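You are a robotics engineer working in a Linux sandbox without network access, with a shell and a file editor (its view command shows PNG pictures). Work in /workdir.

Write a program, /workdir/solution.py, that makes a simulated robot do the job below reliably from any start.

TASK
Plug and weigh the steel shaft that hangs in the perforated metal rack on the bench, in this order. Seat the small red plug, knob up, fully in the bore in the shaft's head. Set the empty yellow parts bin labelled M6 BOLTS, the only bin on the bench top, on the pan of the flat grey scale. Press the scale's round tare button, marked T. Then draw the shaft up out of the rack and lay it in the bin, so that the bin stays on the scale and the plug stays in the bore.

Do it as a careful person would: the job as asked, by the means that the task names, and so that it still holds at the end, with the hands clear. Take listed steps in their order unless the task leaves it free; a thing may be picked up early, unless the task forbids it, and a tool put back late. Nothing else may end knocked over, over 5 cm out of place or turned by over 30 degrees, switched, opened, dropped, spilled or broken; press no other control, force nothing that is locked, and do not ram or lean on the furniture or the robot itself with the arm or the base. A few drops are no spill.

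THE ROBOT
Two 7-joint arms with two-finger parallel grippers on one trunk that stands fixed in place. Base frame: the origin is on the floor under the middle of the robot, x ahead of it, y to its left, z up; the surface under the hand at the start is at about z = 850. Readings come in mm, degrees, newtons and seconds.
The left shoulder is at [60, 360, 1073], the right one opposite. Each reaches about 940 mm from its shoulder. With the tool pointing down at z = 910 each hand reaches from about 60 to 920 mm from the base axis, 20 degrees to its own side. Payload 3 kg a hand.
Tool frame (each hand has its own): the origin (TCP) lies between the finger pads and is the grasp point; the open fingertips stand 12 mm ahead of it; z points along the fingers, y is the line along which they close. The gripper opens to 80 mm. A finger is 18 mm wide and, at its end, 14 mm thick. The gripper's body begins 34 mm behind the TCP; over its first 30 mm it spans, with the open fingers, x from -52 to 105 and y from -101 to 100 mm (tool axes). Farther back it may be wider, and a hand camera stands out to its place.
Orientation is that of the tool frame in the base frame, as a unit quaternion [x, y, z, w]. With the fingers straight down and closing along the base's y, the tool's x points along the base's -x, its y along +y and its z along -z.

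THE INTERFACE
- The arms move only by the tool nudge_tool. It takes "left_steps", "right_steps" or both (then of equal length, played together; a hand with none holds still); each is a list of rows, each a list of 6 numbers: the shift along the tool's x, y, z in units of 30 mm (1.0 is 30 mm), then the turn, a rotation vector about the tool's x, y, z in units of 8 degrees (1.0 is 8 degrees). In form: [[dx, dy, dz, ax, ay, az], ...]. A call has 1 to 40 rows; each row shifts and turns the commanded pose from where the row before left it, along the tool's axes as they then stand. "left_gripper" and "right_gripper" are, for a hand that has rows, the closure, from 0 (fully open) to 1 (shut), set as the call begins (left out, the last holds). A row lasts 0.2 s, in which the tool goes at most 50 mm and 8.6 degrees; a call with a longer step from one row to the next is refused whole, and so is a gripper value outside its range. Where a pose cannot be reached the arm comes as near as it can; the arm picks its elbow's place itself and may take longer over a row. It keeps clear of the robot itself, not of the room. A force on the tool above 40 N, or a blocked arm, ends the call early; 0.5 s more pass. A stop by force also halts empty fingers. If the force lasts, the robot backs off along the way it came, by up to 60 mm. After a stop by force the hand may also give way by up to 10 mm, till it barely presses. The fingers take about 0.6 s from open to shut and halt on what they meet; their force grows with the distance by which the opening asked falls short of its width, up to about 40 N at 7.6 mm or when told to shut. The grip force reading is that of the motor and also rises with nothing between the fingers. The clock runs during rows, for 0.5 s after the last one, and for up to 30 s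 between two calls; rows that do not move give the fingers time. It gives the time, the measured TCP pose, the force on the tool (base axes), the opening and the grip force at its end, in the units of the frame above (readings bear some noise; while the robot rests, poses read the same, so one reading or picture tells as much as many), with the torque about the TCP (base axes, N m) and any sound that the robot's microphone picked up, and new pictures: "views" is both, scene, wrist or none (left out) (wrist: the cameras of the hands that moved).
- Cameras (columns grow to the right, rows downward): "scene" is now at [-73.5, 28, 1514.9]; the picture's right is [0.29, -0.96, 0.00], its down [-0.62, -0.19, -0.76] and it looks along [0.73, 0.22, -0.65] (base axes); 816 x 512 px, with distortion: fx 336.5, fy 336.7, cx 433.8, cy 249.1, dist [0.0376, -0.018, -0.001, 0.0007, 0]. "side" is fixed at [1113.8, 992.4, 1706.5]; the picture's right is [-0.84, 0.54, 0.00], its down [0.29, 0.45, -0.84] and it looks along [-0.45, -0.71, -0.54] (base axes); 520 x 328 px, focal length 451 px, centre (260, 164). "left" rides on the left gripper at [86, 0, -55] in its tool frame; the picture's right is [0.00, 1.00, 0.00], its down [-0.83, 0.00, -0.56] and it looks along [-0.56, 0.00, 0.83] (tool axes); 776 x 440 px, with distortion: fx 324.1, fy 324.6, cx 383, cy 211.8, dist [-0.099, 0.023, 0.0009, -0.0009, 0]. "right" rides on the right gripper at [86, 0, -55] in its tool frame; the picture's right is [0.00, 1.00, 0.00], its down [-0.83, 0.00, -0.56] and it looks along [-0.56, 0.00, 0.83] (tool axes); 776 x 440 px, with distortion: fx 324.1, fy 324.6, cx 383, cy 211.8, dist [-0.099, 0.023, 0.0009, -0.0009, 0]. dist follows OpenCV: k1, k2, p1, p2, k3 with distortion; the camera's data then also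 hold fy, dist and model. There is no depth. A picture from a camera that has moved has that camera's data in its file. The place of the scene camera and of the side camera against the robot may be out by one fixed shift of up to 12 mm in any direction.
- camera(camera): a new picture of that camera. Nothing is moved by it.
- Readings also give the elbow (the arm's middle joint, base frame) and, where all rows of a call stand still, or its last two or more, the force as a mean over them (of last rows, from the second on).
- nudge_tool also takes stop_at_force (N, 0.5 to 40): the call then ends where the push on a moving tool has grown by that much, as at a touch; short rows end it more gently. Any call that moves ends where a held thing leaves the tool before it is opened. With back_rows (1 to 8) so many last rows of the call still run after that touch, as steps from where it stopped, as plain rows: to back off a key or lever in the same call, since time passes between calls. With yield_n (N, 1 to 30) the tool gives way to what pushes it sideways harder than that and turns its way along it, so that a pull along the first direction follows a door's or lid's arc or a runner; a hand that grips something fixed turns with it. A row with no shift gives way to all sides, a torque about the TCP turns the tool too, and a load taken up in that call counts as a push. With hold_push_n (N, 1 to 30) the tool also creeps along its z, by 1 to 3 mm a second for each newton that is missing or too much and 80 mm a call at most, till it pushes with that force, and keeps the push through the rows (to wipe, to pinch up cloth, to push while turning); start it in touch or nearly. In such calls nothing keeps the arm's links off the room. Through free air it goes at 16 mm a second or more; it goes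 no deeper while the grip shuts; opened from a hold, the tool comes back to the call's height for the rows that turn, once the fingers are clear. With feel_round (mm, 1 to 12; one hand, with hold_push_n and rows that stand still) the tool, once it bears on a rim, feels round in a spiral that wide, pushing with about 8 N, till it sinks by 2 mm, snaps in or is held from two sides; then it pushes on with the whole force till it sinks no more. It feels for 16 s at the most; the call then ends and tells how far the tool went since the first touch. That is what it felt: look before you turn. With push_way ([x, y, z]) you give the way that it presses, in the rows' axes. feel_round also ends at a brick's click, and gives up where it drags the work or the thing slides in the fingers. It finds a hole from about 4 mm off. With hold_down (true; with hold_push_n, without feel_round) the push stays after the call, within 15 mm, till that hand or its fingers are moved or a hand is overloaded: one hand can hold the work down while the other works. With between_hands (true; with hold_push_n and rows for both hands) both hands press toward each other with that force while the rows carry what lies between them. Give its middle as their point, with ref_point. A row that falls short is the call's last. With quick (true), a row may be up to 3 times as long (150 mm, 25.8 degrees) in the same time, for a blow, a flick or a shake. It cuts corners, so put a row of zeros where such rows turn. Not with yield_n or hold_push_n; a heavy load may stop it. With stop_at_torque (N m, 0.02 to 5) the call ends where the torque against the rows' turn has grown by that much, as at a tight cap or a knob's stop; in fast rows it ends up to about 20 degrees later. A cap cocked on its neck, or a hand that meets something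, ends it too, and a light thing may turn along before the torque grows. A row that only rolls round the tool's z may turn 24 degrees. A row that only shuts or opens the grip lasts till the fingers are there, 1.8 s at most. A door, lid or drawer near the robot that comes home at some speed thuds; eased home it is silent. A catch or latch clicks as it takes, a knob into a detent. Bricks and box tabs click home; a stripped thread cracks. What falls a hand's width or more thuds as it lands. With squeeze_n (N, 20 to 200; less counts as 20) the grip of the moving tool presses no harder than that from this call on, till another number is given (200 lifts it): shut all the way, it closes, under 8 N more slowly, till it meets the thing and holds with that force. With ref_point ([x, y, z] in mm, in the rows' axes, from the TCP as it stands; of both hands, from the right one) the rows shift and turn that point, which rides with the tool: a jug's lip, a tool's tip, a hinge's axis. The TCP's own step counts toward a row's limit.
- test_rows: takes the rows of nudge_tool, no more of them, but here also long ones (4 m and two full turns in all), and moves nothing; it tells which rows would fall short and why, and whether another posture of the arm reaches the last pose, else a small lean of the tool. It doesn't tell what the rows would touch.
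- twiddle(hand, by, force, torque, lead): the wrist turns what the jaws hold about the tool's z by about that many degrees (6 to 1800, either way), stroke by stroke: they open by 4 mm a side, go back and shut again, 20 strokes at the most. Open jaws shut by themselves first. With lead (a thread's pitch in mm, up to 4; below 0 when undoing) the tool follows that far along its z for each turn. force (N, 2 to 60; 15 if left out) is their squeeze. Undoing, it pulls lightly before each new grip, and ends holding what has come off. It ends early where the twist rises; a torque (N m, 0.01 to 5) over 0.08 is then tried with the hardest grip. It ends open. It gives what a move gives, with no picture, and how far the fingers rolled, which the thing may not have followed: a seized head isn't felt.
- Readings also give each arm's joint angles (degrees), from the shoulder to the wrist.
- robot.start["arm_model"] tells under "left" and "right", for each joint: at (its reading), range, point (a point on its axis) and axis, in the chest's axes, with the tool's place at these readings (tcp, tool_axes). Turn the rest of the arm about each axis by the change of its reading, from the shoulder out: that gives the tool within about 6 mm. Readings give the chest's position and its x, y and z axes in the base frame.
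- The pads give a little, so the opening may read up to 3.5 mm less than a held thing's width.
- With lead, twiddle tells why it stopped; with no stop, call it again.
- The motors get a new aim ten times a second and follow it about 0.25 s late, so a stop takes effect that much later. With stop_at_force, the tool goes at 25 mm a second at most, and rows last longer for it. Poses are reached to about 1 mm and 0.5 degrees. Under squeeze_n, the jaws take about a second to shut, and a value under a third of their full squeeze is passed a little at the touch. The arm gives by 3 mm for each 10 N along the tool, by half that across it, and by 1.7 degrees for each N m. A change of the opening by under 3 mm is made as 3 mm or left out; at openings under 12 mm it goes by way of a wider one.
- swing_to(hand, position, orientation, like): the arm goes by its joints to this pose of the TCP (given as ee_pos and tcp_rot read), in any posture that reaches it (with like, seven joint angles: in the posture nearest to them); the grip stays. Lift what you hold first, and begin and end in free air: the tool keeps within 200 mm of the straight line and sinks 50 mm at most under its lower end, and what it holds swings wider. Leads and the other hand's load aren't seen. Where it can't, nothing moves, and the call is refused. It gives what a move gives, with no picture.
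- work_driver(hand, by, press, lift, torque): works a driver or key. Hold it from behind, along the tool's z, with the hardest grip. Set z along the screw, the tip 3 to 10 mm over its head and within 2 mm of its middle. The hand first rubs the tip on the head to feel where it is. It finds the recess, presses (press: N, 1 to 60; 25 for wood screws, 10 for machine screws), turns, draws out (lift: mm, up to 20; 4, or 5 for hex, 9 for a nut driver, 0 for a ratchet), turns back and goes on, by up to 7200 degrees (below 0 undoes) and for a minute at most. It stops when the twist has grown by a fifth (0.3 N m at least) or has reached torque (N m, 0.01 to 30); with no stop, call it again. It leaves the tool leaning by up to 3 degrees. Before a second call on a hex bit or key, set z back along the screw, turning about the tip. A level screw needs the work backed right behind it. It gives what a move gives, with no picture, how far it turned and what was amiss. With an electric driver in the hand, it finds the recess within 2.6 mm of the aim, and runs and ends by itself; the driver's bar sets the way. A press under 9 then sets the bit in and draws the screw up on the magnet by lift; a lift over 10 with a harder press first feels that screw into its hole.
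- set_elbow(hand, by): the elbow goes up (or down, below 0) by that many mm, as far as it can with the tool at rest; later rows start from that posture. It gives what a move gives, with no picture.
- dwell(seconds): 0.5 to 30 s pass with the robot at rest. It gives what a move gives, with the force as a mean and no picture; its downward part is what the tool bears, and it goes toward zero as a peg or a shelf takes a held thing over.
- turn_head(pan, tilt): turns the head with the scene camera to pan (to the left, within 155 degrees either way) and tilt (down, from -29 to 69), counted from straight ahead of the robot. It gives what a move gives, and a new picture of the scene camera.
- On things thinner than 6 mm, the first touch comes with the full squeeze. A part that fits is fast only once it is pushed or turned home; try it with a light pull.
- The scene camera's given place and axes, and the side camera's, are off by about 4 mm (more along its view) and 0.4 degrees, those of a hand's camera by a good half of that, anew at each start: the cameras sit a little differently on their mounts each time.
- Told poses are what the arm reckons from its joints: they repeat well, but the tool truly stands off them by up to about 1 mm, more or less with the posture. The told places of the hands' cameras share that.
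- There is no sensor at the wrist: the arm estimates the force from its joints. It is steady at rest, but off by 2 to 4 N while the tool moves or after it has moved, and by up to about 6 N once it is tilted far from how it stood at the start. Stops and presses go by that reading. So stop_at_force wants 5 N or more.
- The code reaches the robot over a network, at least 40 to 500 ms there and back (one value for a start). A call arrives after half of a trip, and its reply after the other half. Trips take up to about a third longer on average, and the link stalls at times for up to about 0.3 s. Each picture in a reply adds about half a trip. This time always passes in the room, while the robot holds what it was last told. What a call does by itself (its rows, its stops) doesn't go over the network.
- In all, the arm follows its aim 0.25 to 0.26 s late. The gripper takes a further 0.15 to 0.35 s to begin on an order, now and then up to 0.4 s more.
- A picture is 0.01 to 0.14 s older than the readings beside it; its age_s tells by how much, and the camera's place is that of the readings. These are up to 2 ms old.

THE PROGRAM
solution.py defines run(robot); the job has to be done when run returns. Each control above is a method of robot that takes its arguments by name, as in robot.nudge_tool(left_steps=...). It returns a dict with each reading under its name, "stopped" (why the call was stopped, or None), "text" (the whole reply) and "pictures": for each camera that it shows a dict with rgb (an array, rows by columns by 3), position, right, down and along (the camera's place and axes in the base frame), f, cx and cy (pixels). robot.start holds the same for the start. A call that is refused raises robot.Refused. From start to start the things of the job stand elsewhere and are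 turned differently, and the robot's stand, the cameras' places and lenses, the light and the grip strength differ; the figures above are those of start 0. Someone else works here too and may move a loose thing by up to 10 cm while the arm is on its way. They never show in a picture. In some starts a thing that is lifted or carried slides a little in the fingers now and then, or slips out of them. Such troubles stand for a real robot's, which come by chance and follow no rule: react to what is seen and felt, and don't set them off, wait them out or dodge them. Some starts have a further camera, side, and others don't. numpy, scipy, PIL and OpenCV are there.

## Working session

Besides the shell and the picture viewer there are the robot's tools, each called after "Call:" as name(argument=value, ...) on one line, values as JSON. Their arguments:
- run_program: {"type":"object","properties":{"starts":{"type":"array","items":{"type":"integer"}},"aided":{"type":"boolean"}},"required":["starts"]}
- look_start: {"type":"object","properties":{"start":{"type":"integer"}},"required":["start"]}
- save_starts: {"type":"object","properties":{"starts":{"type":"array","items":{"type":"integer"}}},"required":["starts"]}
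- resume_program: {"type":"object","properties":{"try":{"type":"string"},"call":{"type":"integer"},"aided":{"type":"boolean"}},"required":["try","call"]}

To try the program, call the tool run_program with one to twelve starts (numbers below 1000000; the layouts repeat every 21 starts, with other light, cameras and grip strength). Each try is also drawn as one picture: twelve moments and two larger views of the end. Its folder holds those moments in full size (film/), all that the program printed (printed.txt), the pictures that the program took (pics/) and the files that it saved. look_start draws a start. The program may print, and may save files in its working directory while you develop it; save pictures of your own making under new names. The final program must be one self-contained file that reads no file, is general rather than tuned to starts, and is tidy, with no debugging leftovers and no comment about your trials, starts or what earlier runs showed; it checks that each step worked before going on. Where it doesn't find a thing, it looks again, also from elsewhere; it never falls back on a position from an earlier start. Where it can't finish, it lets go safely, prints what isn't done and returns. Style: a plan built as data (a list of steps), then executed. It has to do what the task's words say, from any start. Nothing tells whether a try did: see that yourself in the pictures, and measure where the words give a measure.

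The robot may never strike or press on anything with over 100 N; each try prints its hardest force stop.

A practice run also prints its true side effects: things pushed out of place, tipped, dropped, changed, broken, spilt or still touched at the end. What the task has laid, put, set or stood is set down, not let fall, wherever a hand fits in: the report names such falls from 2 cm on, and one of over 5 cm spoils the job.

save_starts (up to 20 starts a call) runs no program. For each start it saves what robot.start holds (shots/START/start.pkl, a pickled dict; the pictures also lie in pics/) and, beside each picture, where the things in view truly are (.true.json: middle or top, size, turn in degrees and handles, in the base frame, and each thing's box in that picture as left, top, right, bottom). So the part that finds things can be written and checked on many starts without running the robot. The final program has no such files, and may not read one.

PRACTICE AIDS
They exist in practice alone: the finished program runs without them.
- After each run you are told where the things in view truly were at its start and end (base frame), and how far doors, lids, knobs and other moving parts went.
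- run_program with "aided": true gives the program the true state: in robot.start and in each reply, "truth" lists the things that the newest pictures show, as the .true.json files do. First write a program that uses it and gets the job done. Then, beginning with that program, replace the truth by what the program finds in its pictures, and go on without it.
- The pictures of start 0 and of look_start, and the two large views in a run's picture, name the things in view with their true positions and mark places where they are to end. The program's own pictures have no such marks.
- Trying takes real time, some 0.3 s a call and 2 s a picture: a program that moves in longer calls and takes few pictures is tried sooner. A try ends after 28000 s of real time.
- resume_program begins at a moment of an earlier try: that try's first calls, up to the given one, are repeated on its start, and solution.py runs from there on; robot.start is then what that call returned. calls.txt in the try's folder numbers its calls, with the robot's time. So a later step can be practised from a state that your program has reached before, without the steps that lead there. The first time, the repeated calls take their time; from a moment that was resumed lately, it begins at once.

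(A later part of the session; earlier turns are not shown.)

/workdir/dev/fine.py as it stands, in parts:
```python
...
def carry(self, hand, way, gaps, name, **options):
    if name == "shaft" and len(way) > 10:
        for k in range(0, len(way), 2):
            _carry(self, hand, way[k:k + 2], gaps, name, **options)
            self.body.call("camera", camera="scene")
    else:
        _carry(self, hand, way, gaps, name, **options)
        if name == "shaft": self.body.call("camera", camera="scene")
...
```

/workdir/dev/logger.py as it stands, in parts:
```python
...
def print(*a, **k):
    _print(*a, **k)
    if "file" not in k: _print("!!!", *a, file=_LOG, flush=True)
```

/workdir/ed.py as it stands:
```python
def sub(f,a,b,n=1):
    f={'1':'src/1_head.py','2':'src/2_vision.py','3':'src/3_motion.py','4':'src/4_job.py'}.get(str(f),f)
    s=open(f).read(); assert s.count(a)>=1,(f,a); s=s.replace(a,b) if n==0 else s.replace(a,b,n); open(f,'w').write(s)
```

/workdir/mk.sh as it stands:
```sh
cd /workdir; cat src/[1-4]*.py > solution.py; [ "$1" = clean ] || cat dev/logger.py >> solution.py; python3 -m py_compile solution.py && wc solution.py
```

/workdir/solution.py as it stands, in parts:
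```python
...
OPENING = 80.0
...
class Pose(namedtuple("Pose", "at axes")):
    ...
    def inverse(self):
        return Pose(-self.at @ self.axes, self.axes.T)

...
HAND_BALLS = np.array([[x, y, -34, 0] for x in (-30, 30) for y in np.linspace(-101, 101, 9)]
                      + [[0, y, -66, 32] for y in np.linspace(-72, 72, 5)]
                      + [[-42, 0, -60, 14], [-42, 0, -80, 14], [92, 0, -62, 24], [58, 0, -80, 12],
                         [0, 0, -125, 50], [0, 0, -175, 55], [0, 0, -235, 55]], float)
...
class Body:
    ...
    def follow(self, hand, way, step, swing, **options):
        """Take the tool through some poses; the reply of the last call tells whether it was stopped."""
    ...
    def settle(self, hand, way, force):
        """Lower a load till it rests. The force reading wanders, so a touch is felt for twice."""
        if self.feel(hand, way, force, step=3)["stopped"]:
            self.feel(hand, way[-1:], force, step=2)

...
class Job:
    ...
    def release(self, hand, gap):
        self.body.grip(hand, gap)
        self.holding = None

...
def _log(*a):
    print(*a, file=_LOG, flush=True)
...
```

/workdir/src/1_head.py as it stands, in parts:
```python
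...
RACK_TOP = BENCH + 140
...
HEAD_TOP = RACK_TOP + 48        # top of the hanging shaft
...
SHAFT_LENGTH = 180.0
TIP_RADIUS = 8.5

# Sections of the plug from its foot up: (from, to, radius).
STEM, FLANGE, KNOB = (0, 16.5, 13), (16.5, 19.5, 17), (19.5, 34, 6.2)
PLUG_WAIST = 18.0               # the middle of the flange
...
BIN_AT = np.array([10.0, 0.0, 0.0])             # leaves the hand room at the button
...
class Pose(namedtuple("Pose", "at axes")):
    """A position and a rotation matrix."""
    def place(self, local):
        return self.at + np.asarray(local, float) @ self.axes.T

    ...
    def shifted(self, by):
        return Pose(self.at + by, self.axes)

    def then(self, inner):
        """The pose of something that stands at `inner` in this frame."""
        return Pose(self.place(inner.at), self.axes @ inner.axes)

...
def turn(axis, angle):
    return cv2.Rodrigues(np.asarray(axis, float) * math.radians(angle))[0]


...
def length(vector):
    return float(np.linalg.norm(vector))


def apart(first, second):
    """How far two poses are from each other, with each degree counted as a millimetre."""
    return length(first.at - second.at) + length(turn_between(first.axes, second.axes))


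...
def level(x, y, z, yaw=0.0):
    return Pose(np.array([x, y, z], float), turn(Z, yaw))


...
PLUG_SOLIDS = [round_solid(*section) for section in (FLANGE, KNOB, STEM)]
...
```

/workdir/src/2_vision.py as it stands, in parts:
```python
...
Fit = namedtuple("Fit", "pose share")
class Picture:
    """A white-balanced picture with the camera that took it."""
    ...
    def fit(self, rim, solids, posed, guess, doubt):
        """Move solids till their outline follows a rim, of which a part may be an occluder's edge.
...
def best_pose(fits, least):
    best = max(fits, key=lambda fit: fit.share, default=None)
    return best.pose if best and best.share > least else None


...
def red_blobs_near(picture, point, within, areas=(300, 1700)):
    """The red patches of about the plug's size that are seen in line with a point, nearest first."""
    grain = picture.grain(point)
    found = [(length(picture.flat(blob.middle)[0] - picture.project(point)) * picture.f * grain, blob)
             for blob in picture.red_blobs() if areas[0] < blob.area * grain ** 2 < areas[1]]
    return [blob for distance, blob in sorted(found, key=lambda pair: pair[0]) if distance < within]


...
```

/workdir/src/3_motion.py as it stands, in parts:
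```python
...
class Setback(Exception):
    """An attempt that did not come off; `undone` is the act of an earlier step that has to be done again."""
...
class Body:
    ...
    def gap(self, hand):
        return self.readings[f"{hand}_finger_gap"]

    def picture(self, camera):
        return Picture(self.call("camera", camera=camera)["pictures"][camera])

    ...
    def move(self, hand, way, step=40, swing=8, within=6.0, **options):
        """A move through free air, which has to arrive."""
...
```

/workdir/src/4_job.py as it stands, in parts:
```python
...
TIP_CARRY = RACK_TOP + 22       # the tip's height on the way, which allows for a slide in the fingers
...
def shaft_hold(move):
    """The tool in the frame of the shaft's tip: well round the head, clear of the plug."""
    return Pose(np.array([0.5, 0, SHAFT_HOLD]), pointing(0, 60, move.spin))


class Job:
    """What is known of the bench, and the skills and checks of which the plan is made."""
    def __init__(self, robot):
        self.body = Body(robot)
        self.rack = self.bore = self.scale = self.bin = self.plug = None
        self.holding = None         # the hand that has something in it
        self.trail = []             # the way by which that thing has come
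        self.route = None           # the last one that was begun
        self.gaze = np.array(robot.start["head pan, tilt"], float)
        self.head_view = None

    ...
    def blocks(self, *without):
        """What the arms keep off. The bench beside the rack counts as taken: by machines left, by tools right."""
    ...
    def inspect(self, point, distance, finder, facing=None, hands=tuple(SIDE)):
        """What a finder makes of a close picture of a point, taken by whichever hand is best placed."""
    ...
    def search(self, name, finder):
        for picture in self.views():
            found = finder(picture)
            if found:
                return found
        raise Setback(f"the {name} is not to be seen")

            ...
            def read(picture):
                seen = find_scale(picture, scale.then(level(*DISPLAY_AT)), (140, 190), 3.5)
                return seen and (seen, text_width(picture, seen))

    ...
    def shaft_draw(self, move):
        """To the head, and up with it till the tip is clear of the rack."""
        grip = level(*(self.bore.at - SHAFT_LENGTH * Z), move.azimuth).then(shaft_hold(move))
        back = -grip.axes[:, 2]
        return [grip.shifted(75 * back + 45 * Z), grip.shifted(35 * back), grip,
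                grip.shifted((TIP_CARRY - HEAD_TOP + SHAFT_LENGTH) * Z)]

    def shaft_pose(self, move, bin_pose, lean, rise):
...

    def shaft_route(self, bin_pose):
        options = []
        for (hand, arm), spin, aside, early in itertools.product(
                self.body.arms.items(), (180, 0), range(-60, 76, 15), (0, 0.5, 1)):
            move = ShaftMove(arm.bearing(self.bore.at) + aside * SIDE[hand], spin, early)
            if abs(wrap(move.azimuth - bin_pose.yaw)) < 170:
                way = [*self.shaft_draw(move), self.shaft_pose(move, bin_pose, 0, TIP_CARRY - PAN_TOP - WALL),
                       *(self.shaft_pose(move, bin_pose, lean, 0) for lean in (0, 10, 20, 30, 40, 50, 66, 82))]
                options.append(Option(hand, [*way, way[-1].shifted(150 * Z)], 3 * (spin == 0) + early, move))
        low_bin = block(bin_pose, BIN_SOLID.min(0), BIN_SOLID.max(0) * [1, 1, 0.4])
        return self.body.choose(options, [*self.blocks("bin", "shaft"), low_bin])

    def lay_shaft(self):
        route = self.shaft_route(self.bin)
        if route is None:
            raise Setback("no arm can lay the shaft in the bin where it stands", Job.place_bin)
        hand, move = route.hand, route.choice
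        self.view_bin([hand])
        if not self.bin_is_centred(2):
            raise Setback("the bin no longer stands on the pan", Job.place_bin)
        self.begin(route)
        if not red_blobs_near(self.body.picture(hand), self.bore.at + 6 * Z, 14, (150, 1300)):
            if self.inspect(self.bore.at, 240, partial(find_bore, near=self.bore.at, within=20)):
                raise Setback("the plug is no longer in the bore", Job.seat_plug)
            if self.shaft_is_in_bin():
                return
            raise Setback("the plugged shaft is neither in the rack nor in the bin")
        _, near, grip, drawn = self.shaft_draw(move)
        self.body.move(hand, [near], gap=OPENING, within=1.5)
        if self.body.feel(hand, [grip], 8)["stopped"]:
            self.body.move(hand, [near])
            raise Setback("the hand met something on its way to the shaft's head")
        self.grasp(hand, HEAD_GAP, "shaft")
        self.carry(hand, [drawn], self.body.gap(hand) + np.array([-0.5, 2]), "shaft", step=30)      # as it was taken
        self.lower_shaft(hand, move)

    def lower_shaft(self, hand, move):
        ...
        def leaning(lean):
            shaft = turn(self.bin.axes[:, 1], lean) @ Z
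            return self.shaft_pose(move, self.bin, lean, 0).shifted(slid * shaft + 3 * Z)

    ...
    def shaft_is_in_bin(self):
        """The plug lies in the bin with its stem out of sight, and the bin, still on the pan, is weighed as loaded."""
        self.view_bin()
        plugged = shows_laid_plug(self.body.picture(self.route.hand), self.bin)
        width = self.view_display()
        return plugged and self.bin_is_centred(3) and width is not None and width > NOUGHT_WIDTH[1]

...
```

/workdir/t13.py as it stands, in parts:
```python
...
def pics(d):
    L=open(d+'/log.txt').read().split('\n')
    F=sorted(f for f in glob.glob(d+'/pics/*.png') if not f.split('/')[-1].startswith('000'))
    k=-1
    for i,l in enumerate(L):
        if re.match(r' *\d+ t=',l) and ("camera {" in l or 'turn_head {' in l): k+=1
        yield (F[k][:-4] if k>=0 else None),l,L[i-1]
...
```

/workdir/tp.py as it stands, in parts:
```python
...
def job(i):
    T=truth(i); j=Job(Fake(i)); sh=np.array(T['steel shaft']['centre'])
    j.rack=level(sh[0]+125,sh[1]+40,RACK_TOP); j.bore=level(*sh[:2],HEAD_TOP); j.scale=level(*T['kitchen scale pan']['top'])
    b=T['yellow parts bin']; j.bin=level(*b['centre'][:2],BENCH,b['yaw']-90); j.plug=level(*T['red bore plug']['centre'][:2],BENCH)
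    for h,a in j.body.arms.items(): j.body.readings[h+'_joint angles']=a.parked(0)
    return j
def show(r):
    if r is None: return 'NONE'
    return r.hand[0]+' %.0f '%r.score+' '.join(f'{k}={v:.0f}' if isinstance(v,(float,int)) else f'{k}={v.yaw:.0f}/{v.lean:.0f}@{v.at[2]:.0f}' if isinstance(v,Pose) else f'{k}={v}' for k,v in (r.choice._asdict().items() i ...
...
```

```bash
cd /workdir && cat src/2_vision.py
```

```text
# -------------------------------------------------------------------- vision

Blob = namedtuple("Blob", "middle area rim")
Fit = namedtuple("Fit", "pose share")


class Picture:
    """A white-balanced picture with the camera that took it."""

    def __init__(self, data):
        rgb = np.asarray(data["rgb"], np.float32)
        sample = rgb[::4, ::4].reshape(-1, 3) + 1
        bright = sample.max(1)
        grey = sample[(sample.min(1) > 0.7 * bright) & (bright > 50) & (bright < 240)]
        cast = np.median(grey / grey[:, 1:2], axis=0) if len(grey) > 200 else np.ones(3)
        self.rgb = (rgb / cast).astype(np.float32)
        self.size = np.array(rgb.shape[1::-1])
        u, _, vt = np.linalg.svd(np.array([data["right"], data["down"], data["along"]], float).T)
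        self.pose = Pose(np.array(data["position"], float), u @ vt)
        self.f = data["f"]
        self.lens = np.array([[self.f, 0, data["cx"]], [0, data.get("fy", self.f), data["cy"]], [0, 0, 1]])
        self.dist = np.array(data.get("dist", np.zeros(5)), float)
        self.field = length(self.flat([[0, 0]])) * 1.15

    def flat(self, pixels):
        """Pixels as points on the undistorted image plane at unit distance."""
        pixels = np.asarray(pixels, float).reshape(-1, 1, 2)
        return cv2.undistortPointsIter(pixels, self.lens, self.dist, None, None, (3, 30, 1e-9))[:, 0]

    def project(self, points):
        local = self.pose.local(points)
        return local[..., :2] / np.maximum(local[..., 2:], 1.0)

    def pixels(self, points):
        x, y = np.moveaxis(self.project(points), -1, 0)
        k1, k2, p1, p2, k3 = self.dist
        square = x * x + y * y
        stretch = 1 + square * (k1 + square * (k2 + square * k3))
        bent = np.stack([x * stretch + 2 * p1 * x * y + p2 * (square + 2 * x * x),
                         y * stretch + 2 * p2 * x * y + p1 * (square + 2 * y * y)], -1)
        return np.where(square[..., None] < self.field ** 2, bent * np.diag(self.lens)[:2] + self.lens[:2, 2], -99)

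    def shows(self, points):
        pixels = self.pixels(points)
        return ((pixels > 3) & (pixels < self.size - 4)).all(-1)

    def on_level(self, pixels, z):
        """Where the rays through these pixels meet a level plane."""
        flat = self.flat(pixels)
        rays = np.c_[flat, np.ones(len(flat))] @ self.pose.axes.T
        return self.pose.at + rays * ((z - self.pose.at[2]) / np.minimum(rays[:, 2:], -1e-3))

    def grain(self, point):
        """The width of a pixel at a point."""
        return max(self.pose.local(point)[2], 1.0) / self.f

    def from_above(self, frame, half, cell):
        """The plane of a frame as a map: its colours, and the point of each cell."""
        x, y = np.meshgrid(*(np.arange(-round(h / cell), round(h / cell) + 1) * cell for h in half), indexing="ij")
        points = frame.place(np.stack([x, y, 0 * x], -1))
        blur = 0.5 * cell / self.grain(frame.at)
        source = cv2.GaussianBlur(self.rgb, (0, 0), blur) if blur > 0.6 else self.rgb
        columns, rows = cv2.split(self.pixels(points).astype(np.float32))
        return cv2.remap(source, columns, rows, cv2.INTER_LINEAR, borderMode=cv2.BORDER_REPLICATE), points

    def blobs(self, mask, least):
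        """The patches of a mask, largest first, each with its rim away from the picture's border."""
        found = []
        fine = cv2.resize(mask.astype(np.uint8), None, fx=2, fy=2, interpolation=cv2.INTER_NEAREST)
        for contour in cv2.findContours(fine, cv2.RETR_EXTERNAL, cv2.CHAIN_APPROX_NONE)[0]:
            moments = cv2.moments(contour)
            if moments["m00"] >= 4 * least:
                rim = contour[::max(1, len(contour) // 240), 0] / 2 - 0.25
                middle = np.array([moments["m10"], moments["m01"]]) / moments["m00"] / 2 - 0.25
                found.append(Blob(middle, moments["m00"] / 4, rim[((rim > 1) & (rim < self.size - 2)).all(1)]))
        return sorted((blob for blob in found if len(blob.rim) > 7), key=lambda blob: -blob.area)

    def red_blobs(self):
        r, g, b = cv2.split(cv2.GaussianBlur(self.rgb, (0, 0), 0.6))
        excess = (r - g - 6) * (g - b < 0.17 * r)       # holds up in glare
        ratio = excess / (r + g + 1)                    # holds up in shade
        count, patches = cv2.connectedComponents(np.uint8(ratio > 0.12))
        usual_excess, usual_ratio = (np.asarray(ndimage.median(measure, patches, range(count)))[patches]
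                                     for measure in (excess, ratio))
        return self.blobs((usual_ratio > 0.2) & ((excess > 0.55 * usual_excess) | (ratio > 0.55 * usual_ratio)), 15)

    def yellow_blobs(self):
        r, g, b = cv2.split(cv2.GaussianBlur(self.rgb, (0, 0), 0.6))
        mask = (g - b > 0.3 * (g + b) + 6) & (g > 0.55 * r) & (g < 1.05 * r)
        return self.blobs(cv2.morphologyEx(mask.astype(np.uint8), cv2.MORPH_OPEN, np.ones((3, 3))), 400)

    def outside(self, flat, solids):
        """How many pixels each image point lies outside the outline of some convex solids."""
        distances = []
        for solid in solids:
            corners = self.project(solid)
            hull = corners[cv2.convexHull(corners.astype(np.float32), returnPoints=False)[:, 0]]
            edges = np.roll(hull, -1, 0) - hull
            normals = edges[:, ::-1] * [1, -1] / (np.linalg.norm(edges, axis=1, keepdims=True) + 1e-12)
            distances.append((flat @ normals.T - (hull * normals).sum(1)).max(1))
        return np.min(distances, 0) * self.f

    def fit(self, rim, solids, posed, guess, doubt):
        """Move solids till their outline follows a rim, of which a part may be an occluder's edge.

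        `posed` makes a pose of the unknowns, which start at `guess` and may be off by `doubt`."""
        flat, doubt = self.flat(rim), np.asarray(doubt, float)

        def errors(change):
            pose = posed(*(guess + change * doubt))
            return self.outside(flat, [pose.place(solid) for solid in solids])

        def costs(change, slack):
            off = errors(change)
            soft = np.where(off > 0, 2 * slack, slack)
            return np.r_[np.sign(off) * soft * np.sqrt(np.log1p((off / soft) ** 2)), 2 * change]

        change = np.zeros(len(doubt))
        for slack in (10.0, 3.0, 1.0):
            change = least_squares(costs, change, args=(slack,), method="lm", max_nfev=120, xtol=1e-3, ftol=1e-3).x
        return Fit(posed(*(guess + change * doubt)), float(np.mean(np.exp(-(errors(change) / 2) ** 2))))


def best_pose(fits, least):
    best = max(fits, key=lambda fit: fit.share, default=None)
    return best.pose if best and best.share > least else None


def offsets(reach, cell):
    """The place of each cell of a square map against its middle one."""
    count = round(reach / cell)
    return np.stack(np.mgrid[-count:count + 1, -count:count + 1], -1) * cell


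def contrast(channel, inside, outside, noise):
    """For each cell of a map, how far a patch there stands out from its surround, against the scatter in both."""
    means, scatter = [], noise ** 2
    for patch in (inside, outside):
        weights = np.float32(patch / patch.sum())
        mean, square = (cv2.filter2D(np.float32(channel ** power), -1, weights) for power in (1, 2))
        means.append(mean)
        scatter = scatter + np.maximum(square - mean ** 2, 0)
    return np.maximum(means[0] - means[1], 0) / np.sqrt(scatter)


def ring_edges(image, radius):
    """For each cell of a map, how well the edges around it follow a circle (radius in cells)."""
    shade = np.log(image.mean(2) + 20)
    slope = cv2.Sobel(shade, cv2.CV_32F, 1, 0) + 1j * cv2.Sobel(shade, cv2.CV_32F, 0, 1)
    edges = slope ** 2 / (abs(slope) ** 2 + 0.06)
    y, x = np.mgrid[-math.ceil(radius) - 2:math.ceil(radius) + 3, -math.ceil(radius) - 2:math.ceil(radius) + 3]
    weight = np.exp(-(np.hypot(x, y) - radius) ** 2 / 1.5)
    ring = weight * np.exp(2j * np.arctan2(y, x)) / weight.sum()
    return (cv2.filter2D(np.float32(edges.real), -1, np.float32(ring.real))
            + cv2.filter2D(np.float32(edges.imag), -1, np.float32(ring.imag)))


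def darker_than_round(image, inner, outer):
    """For each cell of a map, how much darker a disc is there than the ring round it, on every side."""
    shade = np.log(image.mean(2) + 20)
    y, x = np.mgrid[-math.ceil(outer):math.ceil(outer) + 1, -math.ceil(outer):math.ceil(outer) + 1]
    radius = np.hypot(x, y)
    ring = (radius > (inner + outer) / 2) & (radius <= outer)
    patches = [radius <= inner] + [ring & (side > radius / 2) for side in (x, -x, y, -y)]
    disc, *sides = (cv2.filter2D(shade, -1, np.float32(patch / patch.sum())) for patch in patches)
    return np.min(sides, 0) - disc


def find_rack(picture):
    """The rack's top plate, by its lattice of round holes; x leads away from the robot."""
    cell = 3.0
    image, points = picture.from_above(level(800, 0, RACK_TOP), (600, 900), cell)
    rings = cv2.GaussianBlur(ring_edges(image, HOLE_RADIUS / cell) * picture.shows(points), (0, 0), 0.8)
    rings = np.float32(np.minimum(rings, 0.3))
    fits = []
    for yaw in range(-45, 46):
        holes = np.round((RACK_HOLES @ turn(Z, yaw).T)[:, :2] / cell).astype(int)
        score = sum(np.roll(rings, -hole, (0, 1)) for hole in holes) / len(holes)
        fits.append(Fit(level(*points.reshape(-1, 3)[score.argmax()], yaw), score.max()))
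    rack = best_pose(fits, 0.2)
    return rack if rack and picture.shows(rack.place(RACK_HOLES * [1.7, 1.4, 0])).all() else None


def likely_heads(picture, rack):
    """The places above the rack's holes, those first that look most like a bore in a bright head."""
    cell = 2.0
    image, points = picture.from_above(rack.shifted(Z * (HEAD_TOP - RACK_TOP)), RACK_HALF, cell)
    rings = ring_edges(image, BORE_RADIUS / cell) + ring_edges(image, HEAD_RADIUS / cell)
    score = darker_than_round(image, 10 / cell, HEAD_RADIUS / cell) * np.maximum(rings, 0.02)
    places = rack.place(RACK_HOLES + Z * (HEAD_TOP - RACK_TOP))
    return sorted(places, key=lambda place: -score[np.linalg.norm(points - place, axis=-1) < 10].max())


def find_bore(picture, near, within):
    """The middle of the dark bore in the shaft's bright head, from a close view."""
    image, points = picture.from_above(level(*near[:2], HEAD_TOP - 1), (within + 25, within + 25), 1.0)
    shade, radius = image.mean(2), np.linalg.norm(offsets(20, 1.0), axis=-1)
    score = contrast(-np.log(shade + 20), abs(radius - 11) < 1.5, abs(radius - 17) < 2, 0.15)
    score *= picture.shows(points) & (np.linalg.norm(points - near, axis=-1) < within)
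    cell = np.array(np.unravel_index(score.argmax(), score.shape))
    rays, radii = round_solid(0, 0, 1)[:32, :2], np.arange(10, 18, 0.1)
    profiles = ndimage.map_coordinates(shade, np.moveaxis(cell + rays[:, None] * radii[:, None], -1, 0))
    rim = rays * radii[np.gradient(profiles, axis=1).argmax(1), None]
    circle = least_squares(lambda c: np.linalg.norm(rim - c[:2], axis=1) - c[2], [0, 0, BORE_RADIUS],
                           loss="cauchy", f_scale=0.4)
    if score.max() < 1.8 or abs(circle.x[2] - BORE_RADIUS) > 1.5 or np.median(abs(circle.fun)) > 0.65:
        return None
    return level(*(points[tuple(cell)][:2] + circle.x[:2]), HEAD_TOP)


def find_scale(picture, area, half, least):
    """The scale, by its pale green display and the dark button beside it, in a part of the bench."""
    cell = float(np.clip(0.7 * picture.grain(area.at), 1.0, 2.0))
    image, points = picture.from_above(level(*area.at[:2], PAN_TOP + 1, area.yaw), half, cell)
    r, g, b = cv2.split(cv2.GaussianBlur(image, (0, 0), 1 / cell))
    greenness = (g - np.maximum(r, b)) / (g + 10)
    grid = offsets(45, cell)
    radius = np.linalg.norm(grid, axis=-1)
    dark = contrast(-np.log(g + 20), abs(radius - 6.5) < 2, abs(radius - 14) < 2.5, 0.05) * picture.shows(points)
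    best, display, button = least, None, None
    for yaw in range(-60, 61, 4):
        depth = (DISPLAY_HALF - abs(grid @ turn(Z, yaw)[:2, :2])).min(-1)
        panel = contrast(greenness, depth > 1, abs(depth + 4.5) < 2.5, 0.01)
        offset = turn(Z, yaw) @ (BUTTON_AT - DISPLAY_AT)
        score = panel * np.roll(dark, -np.round(offset[:2] / cell).astype(int), (0, 1))
        if score.max() > best:
            best, spot = score.max(), points.reshape(-1, 3)[score.argmax()]
            display, button = (points.reshape(-1, 3)[(sign * (np.linalg.norm(points - near, axis=-1) < 7)).argmax()]
                               for sign, near in ((panel, spot), (dark, spot + area.axes @ offset)))
    if display is None:
        return None
    axes = turn(Z, heading(display - button) - 90)
    return Pose(np.r_[(button - axes @ BUTTON_AT)[:2], PAN_TOP], axes)


def text_width(picture, scale):
    """How wide the writing on the scale's display is; None if the display is out of sight."""
    image, points = picture.from_above(Pose(scale.place(DISPLAY_AT), scale.axes), DISPLAY_HALF - 3, 0.5)
    shade = cv2.GaussianBlur(image.mean(2), (0, 0), 1.0)
    inked = np.flatnonzero((shade < 0.68 * np.percentile(shade, 70)).sum(0) > 3)
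    return (inked[-1] - inked[0]) * 0.5 if len(inked) and picture.shows(points).all() else None


def convex_part(rim):
    """A rim without the bays that things in front cut into it."""
    hull = cv2.convexHull(np.float32(rim))
    return rim[[cv2.pointPolygonTest(hull, point.tolist(), True) < 2.5 for point in rim]]


def find_bin(picture, floor, known=None):
    """The bin standing anywhere in the picture; `floor` gives the height of what lies under a point.

    Where both ends could be the lip, it is taken to point the way it was known to."""
    fits = []
    for blob in picture.yellow_blobs()[:3]:
        middle, rim = picture.on_level(blob.middle, BENCH + BIN_HIGH / 2)[0], convex_part(blob.rim)
        if 0.5 < blob.area * picture.grain(middle) ** 2 / (BIN_LONG * BIN_WIDE) < 2.5:
            fits += [picture.fit(rim, [BIN_SOLID], level, [*middle[:2], floor(middle), yaw], [60, 60, 4, 60])
                     for yaw in range(0, 360, 45)]
    if known:
        fits = [Fit(pose, share + 0.03 * pose.axes[:, 0] @ known.axes[:, 0]) for pose, share in fits]
    pose = best_pose(fits, 0.65)
    return pose and level(*pose.at[:2], floor(pose.at), pose.yaw)


def refit_bin(picture, known):
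    """The bin near where it was, from a view that may show only a part of it."""
    pose = best_pose([picture.fit(convex_part(blob.rim), [BIN_SOLID], level, [*known.at, known.yaw], [10, 10, 4, 5])
                      for blob in picture.yellow_blobs()[:1]], 0.4)
    return pose and level(*pose.at[:2], known.at[2], pose.yaw)


def resting_plug(x, y, z, yaw, lean):
    """A plug on a surface, with the middle of its flange over x, y and its knob leaning toward yaw."""
    axes = turn(Z, yaw) @ turn(Y, lean)
    lowest = min((solid @ axes[2]).min() for solid in PLUG_SOLIDS)
    return Pose(np.r_[[x, y] - PLUG_WAIST * axes[:2, 2], z - lowest], axes)


def upturned_plug(x, y, z):
    """A plug that stands on its knob, counted as leaning toward the robot."""
    return resting_plug(x, y, z, 180, UPSIDE_DOWN)


def is_upturned(plug):
    return plug.lean > (ON_KNOB + UPSIDE_DOWN) / 2


def caught_plug(x, y, z, yaw, lean):
    """A plug with an edge of its stem in a bore whose mouth is at x, y, z, and its knob leaning toward yaw."""
    axes = turn(turn(Z, yaw) @ Y, lean)
    return Pose(np.array([x, y, z + 6]) - CAUGHT_AT * axes[:, 2], axes)


def red_blobs_near(picture, point, within, areas=(300, 1700)):
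    """The red patches of about the plug's size that are seen in line with a point, nearest first."""
    grain = picture.grain(point)
    found = [(length(picture.flat(blob.middle)[0] - picture.project(point)) * picture.f * grain, blob)
             for blob in picture.red_blobs() if areas[0] < blob.area * grain ** 2 < areas[1]]
    return [blob for distance, blob in sorted(found, key=lambda pair: pair[0]) if distance < within]


def find_loose_plug(picture, known, within, floor):
    """The plug, standing or lying, from a close view; `floor` gives the height of what lies under a point.

    Seen end on it could point either way, and is taken to point the way it was known to."""
    waist, stance = known.place(PLUG_WAIST * Z), upturned_plug if is_upturned(known) else level
    for blob in red_blobs_near(picture, waist, within):
        z = floor(picture.on_level(blob.middle, waist[2])[0])
        x, y, _ = picture.on_level(blob.middle, z + 17)[0]
        standing = picture.fit(blob.rim, PLUG_SOLIDS, stance, [x, y, z], [10, 10, 2])
        lying = (picture.fit(blob.rim, PLUG_SOLIDS, partial(resting_plug, lean=lean), [x, y, z, yaw], [10, 10, 2, 60])
                 for lean in (ON_STEM, ON_KNOB) for yaw in range(0, 360, 60))
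        pose = standing.pose if standing.share > 0.85 else best_pose(
            [Fit(pose, share + 0.06 * pose.axes[:, 2] @ known.axes[:, 2]) for pose, share in (standing, *lying)], 0.58)
        rested = pose and resting_plug(*pose.place(PLUG_WAIST * Z)[:2], z, pose.yaw, pose.lean)
        if rested and abs(rested.at[2] - pose.at[2]) < 25:
            return rested
    return None


def find_plug_on_shaft(picture, bore):
    """The plug at the bore: seated with its stem out of sight or, if they fit clearly better, on the rim or askew."""
    seat, fits = bore - STEM[1] * Z, []
    for blob in red_blobs_near(picture, bore, 25):
        pose, share = picture.fit(blob.rim, PLUG_SOLIDS[:2], level, [*seat, 0], [5, 5, 2, 1])
        if abs(pose.at[2] - seat[2]) < HEIGHT_DOUBT and length((pose.at - seat)[:2]) < 8:
            fits.append(Fit(level(*pose.at[:2], seat[2]), share + 0.04))
        pose, share = picture.fit(blob.rim, PLUG_SOLIDS, level, [*bore, 0], [5, 5, 2, 1])
        if abs(pose.at[2] - bore[2]) < HEIGHT_DOUBT:
            fits.append(Fit(level(*pose.at[:2], bore[2]), share))
        for yaw in range(0, 360, 90):
            pose, share = picture.fit(blob.rim, PLUG_SOLIDS, caught_plug, [*bore, yaw, IN_MOUTH], [1.5, 1.5, 2, 60, 4])
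            mouth = pose.place(CAUGHT_AT * Z)[:2]
            if abs(pose.lean - IN_MOUTH) < 15 and length(mouth - bore[:2]) < 6:
                fits.append(Fit(caught_plug(*mouth, bore[2], heading(pose.axes[:, 2]), pose.lean), share))
    return best_pose(fits, 0.64)


def shows_laid_plug(picture, bin_pose):
    """Whether, seen from above, just the knob and the edge of the flange show near the bin's lip."""
    for blob in picture.red_blobs():
        point = picture.on_level(blob.middle, bin_pose.at[2] + WALL + HEAD_RADIUS)[0]
        x, y, _ = bin_pose.local(point)
        if 70 < x < BIN_LONG / 2 and abs(y) < BIN_WIDE / 2 and 60 < blob.area * picture.grain(point) ** 2 < 450:
            return True
    return False


def find_held_plug(picture, tool, hold):
    """The plug between the fingers, where `hold` is the tool's pose in its frame as it was gripped."""
    def posed(x, y, z, pitch):
        return tool.then(Pose(np.zeros(3), turn(Y, pitch))).then(hold.inverse()).shifted([x, y, z])

    fingers = [tool.place(finger) for finger in SHUT_FINGERS]
    rims = [blob.rim[picture.outside(picture.flat(blob.rim), fingers) > 6]
            for blob in red_blobs_near(picture, posed(0, 0, 0, 0).place(Z * PLUG_WAIST), 25)]
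    return best_pose([picture.fit(rim, PLUG_SOLIDS, posed, np.zeros(4), [4, 4, 0.5, 1.5])
                      for rim in rims if len(rim) > 20], 0.4)
```

```bash
cd /workdir && cat > /tmp/e.py <<'EOF'
from ed import sub
sub(1,'''TIP_RADIUS = 8.5
''','''TIP_RADIUS = 8.5
TIP_DEPTH = 107.0               # under the rack's top, of a tip that stands beside its socket
HOLE_PLAY = 5.0                 # how far the shaft's body can shift in its hole
''')
sub(2,'''def shows_laid_plug(''','''def hanging_shaft(bore):
    return level(*(bore - SHAFT_LENGTH * Z))


def leaning_shaft(x, y, z, yaw, lean):
    """The tip of a shaft that stands in the hole at x, y, z and leans on its rim toward yaw."""
    axes = turn(turn(Z, yaw) @ Y, lean)
    return Pose(level(x, y, z, yaw).place(HOLE_PLAY * X) - axes[:, 2] * TIP_DEPTH / axes[2, 2], axes)


def find_shaft(picture, bore):
    """The shaft's tip, by the plug in its head: hanging in the rack or, if that fits clearly better, leaning in it."""
    hanging, hole, fits = hanging_shaft(bore), np.r_[bore[:2], RACK_TOP], []
    solids = [solid + (SHAFT_LENGTH - STEM[1]) * Z for solid in PLUG_SOLIDS[:2]]
    for blob in red_blobs_near(picture, bore + 12 * Z, 65, (150, 2000)):
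        pose, share = picture.fit(blob.rim, solids, level, [*hanging.at, 0], [3, 3, 2, 1])
        if length((pose.at - hanging.at)[:2]) < 12 and abs(pose.at[2] - hanging.at[2]) < 12:
            fits.append(Fit(hanging, share + 0.3))
        for yaw in range(0, 360, 90):
            pose, share = picture.fit(blob.rim, solids, leaning_shaft, [*hole, yaw, 20], [0.3, 0.3, 0.5, 60, 15])
            if pose.lean < 40 and abs(pose.at[2] - RACK_TOP + TIP_DEPTH) < 12:
                fits.append(Fit(pose, share))
    return best_pose(fits, 0.5)


def shows_laid_plug(''')
sub(4,'''        self.holding = None         # the hand''','''        self.leaning = None         # the shaft's tip, if it has fallen back into the rack askew
        self.holding = None         # the hand''')
sub(4,'''        """To the head, and up with it till the tip is clear of the rack."""
        grip = level(*(self.bore.at - SHAFT_LENGTH * Z), move.azimuth).then(shaft_hold(move))
        back = -grip.axes[:, 2]
        return [grip.shifted(75 * back + 45 * Z), grip.shifted(35 * back), grip,
                grip.shifted((TIP_CARRY - HEAD_TOP + SHAFT_LENGTH) * Z)]
''','''        """To the head, and upright and up with it till the tip is clear of the rack."""
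        hanging, hold = hanging_shaft(self.bore.at), level(0, 0, 0, move.azimuth).then(shaft_hold(move))
        grip, upright = (self.leaning or hanging).then(hold), hanging.then(hold)
        back = -grip.axes[:, 2]
        return [grip.shifted(75 * back + 45 * Z), grip.shifted(35 * back), grip,
                upright.shifted(50 * Z), upright.shifted((TIP_CARRY - hanging.at[2]) * Z)]
''')
sub(4,'''shifted(slid * shaft + 3 * Z)''','''shifted(slid * shaft - 1.5 * Z)''')
EOF
PYTHONPATH=. python3 /tmp/e.py && cat > /tmp/tl.py <<'EOF'
import sys; sys.path.insert(0,'/workdir')
from tp import *
from multiprocessing import Pool
def one(i):
    j=job(i); s=''
    for lip in (90,-90):
        b=j.scale.then(level(*BIN_AT,lip)); j.leaning=None
        if j.shaft_route(b) is None: s+=' | -'; continue
        s+=' |'
        for lean in (12,22):
            for yaw in range(0,360,45):
                j.leaning=leaning_shaft(*j.bore.at[:2],RACK_TOP,yaw,lean); r=j.shaft_route(b); s+=' %2s'%('.' if r is None else '%.0f'%r.score)
            s+=' ,'
    return f'{i:2d} {j.bore.at[:2]} {s}'
if __name__=='__main__':
    for s in Pool(8).map(one,[0,1,2,4,5,8,9,11,12,13,14,17,18]): print(s)
EOF
nproc; time OMP_NUM_THREADS=1 python3 /tmp/tl.py
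```

```text
2
 0 [800. 182.]  | 11 12 12 12 12 12 12 11 , 11 11 12 12 11  7  8 10 , |  6  . 15 14 13 13 15 15 ,  .  .  . 14  9  3  .  6 ,
 1 [ 550. -368.]  |  7  5  5  6  5  5  8  7 ,  7  4  8  5  5  4 -2  3 , |  9  9  9  9  9  9  9  9 ,  8  6 -2  2  9  9  8  8 ,
 2 [650. 232.]  | 12 12 12 12 12 12 12 12 , 11 12 12 12 12  3  . 11 , | 16 16 16 16 17 17 17 16 , 16 16 16 16 15 11  8 16 ,
 4 [900. 182.]  | 11 11 12 12 12 12 11 11 , 11 11 11 12 11  3  8 11 , | -
 5 [600.  82.]  | 12 12 12 12 12 12 12 12 , 12 12 12 12 11  7  4 11 , | 15 15 14 13 13 12 13 14 , 14 14 12 12 12 12 13 15 ,
 8 [800. 282.]  | 11 12 12 12 12 12 12 12 , 11 11 12 12 12  6  8 10 , |  5  7  3  6  5  4  6 10 , 10  7  .  1  0  . 12 11 ,
 9 [550. 232.]  | 12 12 12 12 12 12 12 12 , 12 12 12 12 11  3  0 10 , | 15 15 15 15 15 15 15 15 , 15 14 14 15 14 15 15 15 ,
11 [ 750. -168.]  | - | 16 16 17 17 17 17 17 17 , 16 13 10  4 13 17 17 16 ,
12 [750. 332.]  | 12 12 12 12 12 12 12 12 , 11 11 12 12 12  4  . 11 , | 12  7  5  8  3  8  7 12 ,  9  5  . -1  6  . 10 11 ,
13 [750. -68.]  | - | 16 16 17 17 17 17 17 16 , 16 15  7 12 14 17 17 16 ,
14 [750.  82.]  | 11 11 12 12 11 12 12 11 , 11 11 12 11 11  9  9 11 , | 16 16 16 17 17 17 17 16 , 16 16 12 13 14 17 17 16 ,
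17 [550.  32.]  | 11 12 11 11 11 11 12 11 , 11 11 10  6 11  9 11 11 , | 12 12 13 13 14 13 12 12 , 11 14 15 14 12 11  8 12 ,
18 [600. 282.]  | 12 12 12 12 12 12 12 12 , 11 12 12 12 12  5  . 11 , | 16 16 16 16 17 17 17 16 , 16 16 16 16 15  6  5 16 ,
real	4m11.446s
user	7m52.932s
sys	0m0.390s
```

```bash
cd /workdir && grep -n "find_rack\|find_bore\|find_plug_on_shaft" runs/053_start3020/log.txt | head; cat > /tmp/t2.py <<'EOF'
import sys; sys.path.insert(0,'/workdir')
from tp import *
for i in (17,9,0):
  j=job(i)
  for dx in (0,4,8,12,16,20):
    b=j.scale.then(level(*BIN_AT,90)).shifted(dx*X); print(i,dx,b.at,show(j.shaft_route(b)), show(j.shaft_route(j.scale.then(level(*BIN_AT,-90)).shifted(dx*X))))
EOF
python3 /tmp/t2.py
```

```text
5:      find_rack -> [662.  78. 990.] yaw -1.0 (0.3s)
11:      find_bore -> [ 547.5   33.1 1038. ] yaw 0.0 (0.1s)
31:      find_bore -> [ 552.7   31.  1038. ] yaw 0.0 (0.0s)
57:      find_plug_on_shaft -> [ 551.5   31.  1021.5] yaw 0.0 (0.3s)
17 0 [ 383. -180.  868.] l 12 azimuth=-4 spin=180 early=0 l 11 azimuth=11 spin=180 early=0
17 4 [ 387. -180.  868.] l 8 azimuth=-4 spin=180 early=0 l 11 azimuth=11 spin=180 early=0
17 8 [ 391. -180.  868.] l 4 azimuth=11 spin=180 early=0 l 9 azimuth=-4 spin=180 early=0
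17 12 [ 395. -180.  868.] NONE l 7 azimuth=-4 spin=180 early=0
17 16 [ 399. -180.  868.] NONE l 7 azimuth=-4 spin=180 early=0
17 20 [ 403. -180.  868.] NONE l 7 azimuth=-4 spin=180 early=0
9 0 [383.  20. 868.] l 12 azimuth=15 spin=180 early=0 r 13 azimuth=5 spin=180 early=0
9 4 [387.  20. 868.] l 8 azimuth=60 spin=180 early=0 r 13 azimuth=5 spin=180 early=0
9 8 [391.  20. 868.] l 4 azimuth=60 spin=180 early=0 r 10 azimuth=-10 spin=180 early=0
9 12 [395.  20. 868.] NONE r 8 azimuth=-10 spin=180 early=0
9 16 [399.  20. 868.] NONE r 7 azimuth=-10 spin=180 early=0
9 20 [403.  20. 868.] NONE r 7 azimuth=-10 spin=180 early=0
0 0 [633. -30. 868.] l 12 azimuth=16 spin=180 early=0 r 11 azimuth=21 spin=180 early=0
0 4 [637. -30. 868.] l 8 azimuth=46 spin=180 early=0 r 11 azimuth=21 spin=180 early=0
0 8 [641. -30. 868.] l 4 azimuth=46 spin=180 early=0 r 9 azimuth=21 spin=180 early=0
0 12 [645. -30. 868.] NONE r 7 azimuth=21 spin=180 early=0
0 16 [649. -30. 868.] NONE r 6 azimuth=21 spin=180 early=0
0 20 [653. -30. 868.] NONE r 5 azimuth=21 spin=180 early=0
```

```bash
cd /workdir && cat > /tmp/e.py <<'EOF'
from ed import sub
sub(4,'''    def shaft_route(self, bin_pose):''','''    def shaft_route(self, bin_pose, least=4):''')
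sub(4,'''[*self.blocks("bin", "shaft"), low_bin])''','''[*self.blocks("bin", "shaft"), low_bin], least)''')
sub(4,'''        route = self.shaft_route(self.bin)
        if route is None:''','''        route = self.shaft_route(self.bin, least=0)
        if route is None:''')
sub(4,'''        if not red_blobs_near(self.body.picture(hand), self.bore.at + 6 * Z, 14, (150, 1300)):
            if self.inspect(self.bore.at, 240, partial(find_bore, near=self.bore.at, within=20)):
                raise Setback("the plug is no longer in the bore", Job.seat_plug)
            if self.shaft_is_in_bin():
                return
            raise Setback("the plugged shaft is neither in the rack nor in the bin")
        _, near, grip, drawn = self.shaft_draw(move)
''','''        seen = find_shaft(self.body.picture(hand), self.bore.at)
        if seen is None:
            if self.inspect(self.bore.at, 240, partial(find_bore, near=self.bore.at, within=20)):
                raise Setback("the plug is no longer in the bore", Job.seat_plug)
            if self.shaft_is_in_bin():
                return
            raise Setback("the plugged shaft is neither in the rack nor in the bin")
        known, self.leaning = self.leaning or hanging_shaft(self.bore.at), seen if seen.lean else None
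        if apart(seen, known) > 12:
            raise Setback("the shaft does not stand in the rack as it did")
        _, near, grip, *draw = self.shaft_draw(move)
''')
sub(4,'''        self.carry(hand, [drawn], self.body.gap(hand) + np.array([-0.5, 2]), "shaft", step=30)      # as it was taken
''','''        self.carry(hand, draw, self.body.gap(hand) + np.array([-0.5, 2]), "shaft", step=30)     # held as it was taken
''')
EOF
PYTHONPATH=. python3 /tmp/e.py && cat > /tmp/tf.py <<'EOF'
import sys,re; sys.path.insert(0,'/workdir')
from tp import *
from PIL import Image
def load(p):
    d=json.load(open(p[:-4]+'.json')); d['rgb']=np.array(Image.open(p).convert('RGB')); return Picture(d)
_b=best_pose
def best_pose(fits,least):
    global F; F=fits; return _b(fits,least)
find_shaft.__globals__['best_pose']=best_pose
for d in sorted(glob.glob(sys.argv[1]+'/log.txt')):
    L=open(d).read().split('\n'); pics=sorted(glob.glob(d[:-7]+'pics/*.png')); pics=[p for p in pics if '/000_' not in p]
    n=-1; bore=None; cnt=0
    for l in L:
        if re.search(r" camera \{|turn_head \{",l): n+=1
        if 'find_plug_on_shaft -> [' in l and '1021.5' in l: bore=np.array([float(x) for x in re.search(r'\[([^\]]*)\]',l).group(1).split()]); bore[2]=HEAD_TOP
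        if 'attempt>lay_shaft>picture' in l and bore is not None and n<len(pics):
            t=time.time(); s=find_shaft(load(pics[n]),bore)
            h=[f.share for f in F if f.pose.lean==0]; o=[f for f in F if f.pose.lean>0]; o=max(o,key=lambda f:f.share) if o else None
            print(pics[n][5:], 'None' if s is None else 'lean %.0f'%s.lean, 'hang',np.round(h,2).tolist(), o and 'other %.2f lean %.1f tip %s'%(o.share,o.pose.lean,o.pose.at), '%.1fs'%(time.time()-t))
EOF
python3 /tmp/tf.py 'runs/053_start3012'; python3 /tmp/tf.py 'runs/0[45][04]_*' | cut -c1-110
```

```text
053_start3012/pics/112_left.png lean 0 hang [1.28] other 0.31 lean 1.4 tip [548.9 232.4 882.3] 0.4s
053_start3012/pics/124_left.png lean 23 hang [] other 0.96 lean 22.6 tip [549.5 273.4 882.3] 0.3s
053_start3012/pics/146_left.png lean 22 hang [] other 0.77 lean 22.3 tip [551.8 273.2 881.6] 0.3s
053_start3012/pics/163_left.png lean 22 hang [] other 0.78 lean 22.2 tip [551.8 272.9 881.7] 0.3s
053_start3012/pics/179_left.png lean 22 hang [] other 0.76 lean 22.4 tip [551.4 273.4 881.7] 0.3s
053_start3012/pics/198_left.png lean 22 hang [] other 0.78 lean 22.4 tip [551.7 273.3 881.7] 0.4s
053_start3012/pics/219_left.png lean 22 hang [] other 0.78 lean 22.3 tip [551.2 273.2 881.6] 0.3s
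053_start3012/pics/241_left.png lean 22 hang [] other 0.79 lean 22.3 tip [551.7 273.1 881.7] 0.5s
053_start3012/pics/262_left.png lean 22 hang [] other 0.77 lean 22.4 tip [551.8 273.3 881.7] 0.3s
053_start3012/pics/278_left.png lean 22 hang [] other 0.77 lean 22.4 tip [551.7 273.3 881.7] 0.3s
053_start3012/pics/294_left.png lean 22 hang [] other 0.78 lean 22.2 tip [551.6 273.  881.6] 0.3s
053_start3012/pics/313_left.png lean 22 hang [] other 0.77 lean 22.4 tip [551.6 273.4 881.7] 0.3s
044_start2012/pics/111_left.png lean 0 hang [1.28] other 0.31 lean 1.3 tip [548.5  34.  882.3] 0.5s
044_start2013/pics/113_right.png lean 0 hang [1.27] other 0.35 lean 10.2 tip [625.6 286.1 882.3] 0.3s
044_start2014/pics/118_right.png lean 0 hang [1.26] other 0.30 lean 2.1 tip [600.   83.5 882.4] 0.3s
044_start2014/pics/129_right.png lean 0 hang [1.27] other 0.31 lean 10.3 tip [624.1  91.8 882.5] 0.3s
044_start2015/pics/119_right.png lean 0 hang [1.27] other 0.33 lean 0.9 tip [798.5  82.  882.1] 0.4s
044_start2016/pics/099_left.png lean 0 hang [1.26] other 0.30 lean 1.1 tip [798.3 178.4 882.4] 0.3s
044_start2017/pics/099_right.png lean 0 hang [1.27] other 0.33 lean 6.7 tip [ 569.8 -369.7  882.3] 0.4s
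044_start2018/pics/132_right.png lean 0 hang [1.28] other 0.31 lean 1.5 tip [639.1 229.6 882.2] 0.3s
044_start2019/pics/110_right.png lean 0 hang [1.28] other 0.32 lean 0.9 tip [697.5 281.6 882.2] 0.4s
044_start2020/pics/146_left.png lean 0 hang [1.27] other 0.32 lean 2.1 tip [898.  181.  882.3] 0.4s
044_start2021/pics/112_left.png lean 0 hang [1.28] other 0.35 lean 8.7 tip [617.9  95.4 882.3] 0.4s
044_start2022/pics/106_right.png lean 0 hang [1.28] other 0.35 lean 8.9 tip [821.5 177.  882.3] 0.3s
044_start2023/pics/146_left.png lean 0 hang [1.26] other 0.31 lean 8.3 tip [908.3 197.4 882.5] 0.4s
050_start3000/pics/116_right.png lean 0 hang [1.27] other 0.31 lean 0.8 tip [590.  284.8 882.3] 0.4s
050_start3000/pics/138_right.png None hang [] None 0.2s
050_start3000/pics/159_right.png None hang [] None 0.2s
050_start3000/pics/179_right.png None hang [] None 0.1s
050_start3000/pics/198_right.png None hang [] None 0.2s
050_start3000/pics/218_right.png None hang [] None 0.1s
050_start3000/pics/237_right.png None hang [] None 0.2s
050_start3000/pics/257_right.png None hang [] None 0.2s
050_start3000/pics/276_right.png None hang [] None 0.2s
050_start3000/pics/295_right.png None hang [] None 0.2s
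050_start3000/pics/315_right.png None hang [] None 0.2s
050_start3000/pics/334_right.png None hang [] None 0.2s
050_start3001/pics/120_right.png lean 0 hang [1.27] other 0.36 lean 10.2 tip [621.2  90.9 882.3] 0.3s
050_start3002/pics/113_right.png lean 0 hang [1.28] other 0.31 lean 0.4 tip [791.6  81.6 882.2] 0.3s
050_start3003/pics/120_left.png lean 0 hang [1.27] other 0.30 lean 0.8 tip [797.5 180.1 882.3] 0.2s
050_start3004/pics/097_right.png lean 0 hang [1.27] other 0.39 lean 16.7 tip [ 581.8 -346.6  882.4] 0.2s
050_start3005/pics/127_right.png lean 0 hang [1.27] other 0.29 lean 0.4 tip [644.7 232.  882.3] 0.2s
050_start3006/pics/249_right.png lean 0 hang [1.28] other 0.39 lean 8.8 tip [721.1 282.  882.1] 0.4s
050_start3007/pics/165_left.png lean 0 hang [1.28] other 0.36 lean 9.4 tip [924.  190.4 882.3] 0.4s
050_start3008/pics/114_left.png lean 0 hang [1.28] other 0.30 lean 1.5 tip [596.2  81.9 882.3] 0.4s
050_start3009/pics/103_right.png lean 0 hang [1.28] other 0.30 lean 1.4 tip [796.1 179.9 882.3] 0.4s
050_start3010/pics/156_left.png lean 0 hang [1.27] other 0.32 lean 1.4 tip [900.  180.4 882.2] 0.4s
050_start3011/pics/153_left.png lean 0 hang [1.27] other 0.34 lean 9.0 tip [822.5 285.  882.4] 0.4s
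054_start3014/pics/100_right.png lean 0 hang [1.27] other 0.29 lean 1.1 tip [ 746.4 -168.3  882.3] 0.4s
054_start3014/pics/147_right.png None hang [] None 0.2s
054_start3014/pics/163_right.png None hang [] None 0.2s
054_start3014/pics/178_right.png None hang [] None 0.2s
054_start3014/pics/198_right.png None hang [] None 0.2s
054_start3014/pics/213_right.png None hang [] None 0.2s
054_start3014/pics/244_right.png None hang [] None 0.2s
054_start3014/pics/267_right.png None hang [] None 0.2s
054_start3014/pics/296_right.png None hang [] None 0.2s
054_start3014/pics/319_right.png None hang [] None 0.2s
054_start3014/pics/338_right.png None hang [] None 0.2s
054_start3014/pics/361_right.png None hang [] None 0.2s
```

```bash
cd /workdir && cat > /tmp/e.py <<'EOF'
from ed import sub
sub(2,'''Fit(hanging, share + 0.3)''','''Fit(hanging, share + 0.1)''')
EOF
PYTHONPATH=. python3 /tmp/e.py; sh mk.sh; cat > dev/lean.py <<'EOF'


# ---- dev hook: leave the shaft leaning in its hole once
_carry = Job.carry
_DONE = []
def carry(self, hand, way, gaps, name, **options):
    if name == "shaft" and not _DONE:
        _DONE.append(1)
        rng = np.random.default_rng(int(abs(self.bore.at[1] * 1000)) % 100000)
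        here, hanging = self.body.pose(hand), hanging_shaft(self.bore.at)
        hold = hanging.inverse().then(here)
        for _ in range(50):
            yaw, lean = rng.uniform(0, 360), rng.uniform(11, 22)
            goal = leaning_shaft(*self.bore.at[:2], RACK_TOP, yaw, lean).then(hold)
            if goal.place(HAND_BALLS[:18, :3])[:, 2].min() > RACK_TOP + 8: break
        _log("HOOK lean", yaw, lean)
        self.body.follow(hand, [here.shifted(45 * Z), goal.shifted(8 * Z)], 8, 3)
        self.body.settle(hand, [goal.shifted(-8 * Z)], 7)
        self.release(hand, OPENING)
        self.body.follow(hand, [goal.shifted(-60 * goal.axes[:, 2] + 30 * Z)], 20, 8)
        raise Setback("hook")
    _carry(self, hand, way, gaps, name, **options)
Job.carry = carry
EOF
cat dev/lean.py >> solution.py
```

```text
 1711 10434 86290 solution.py
```

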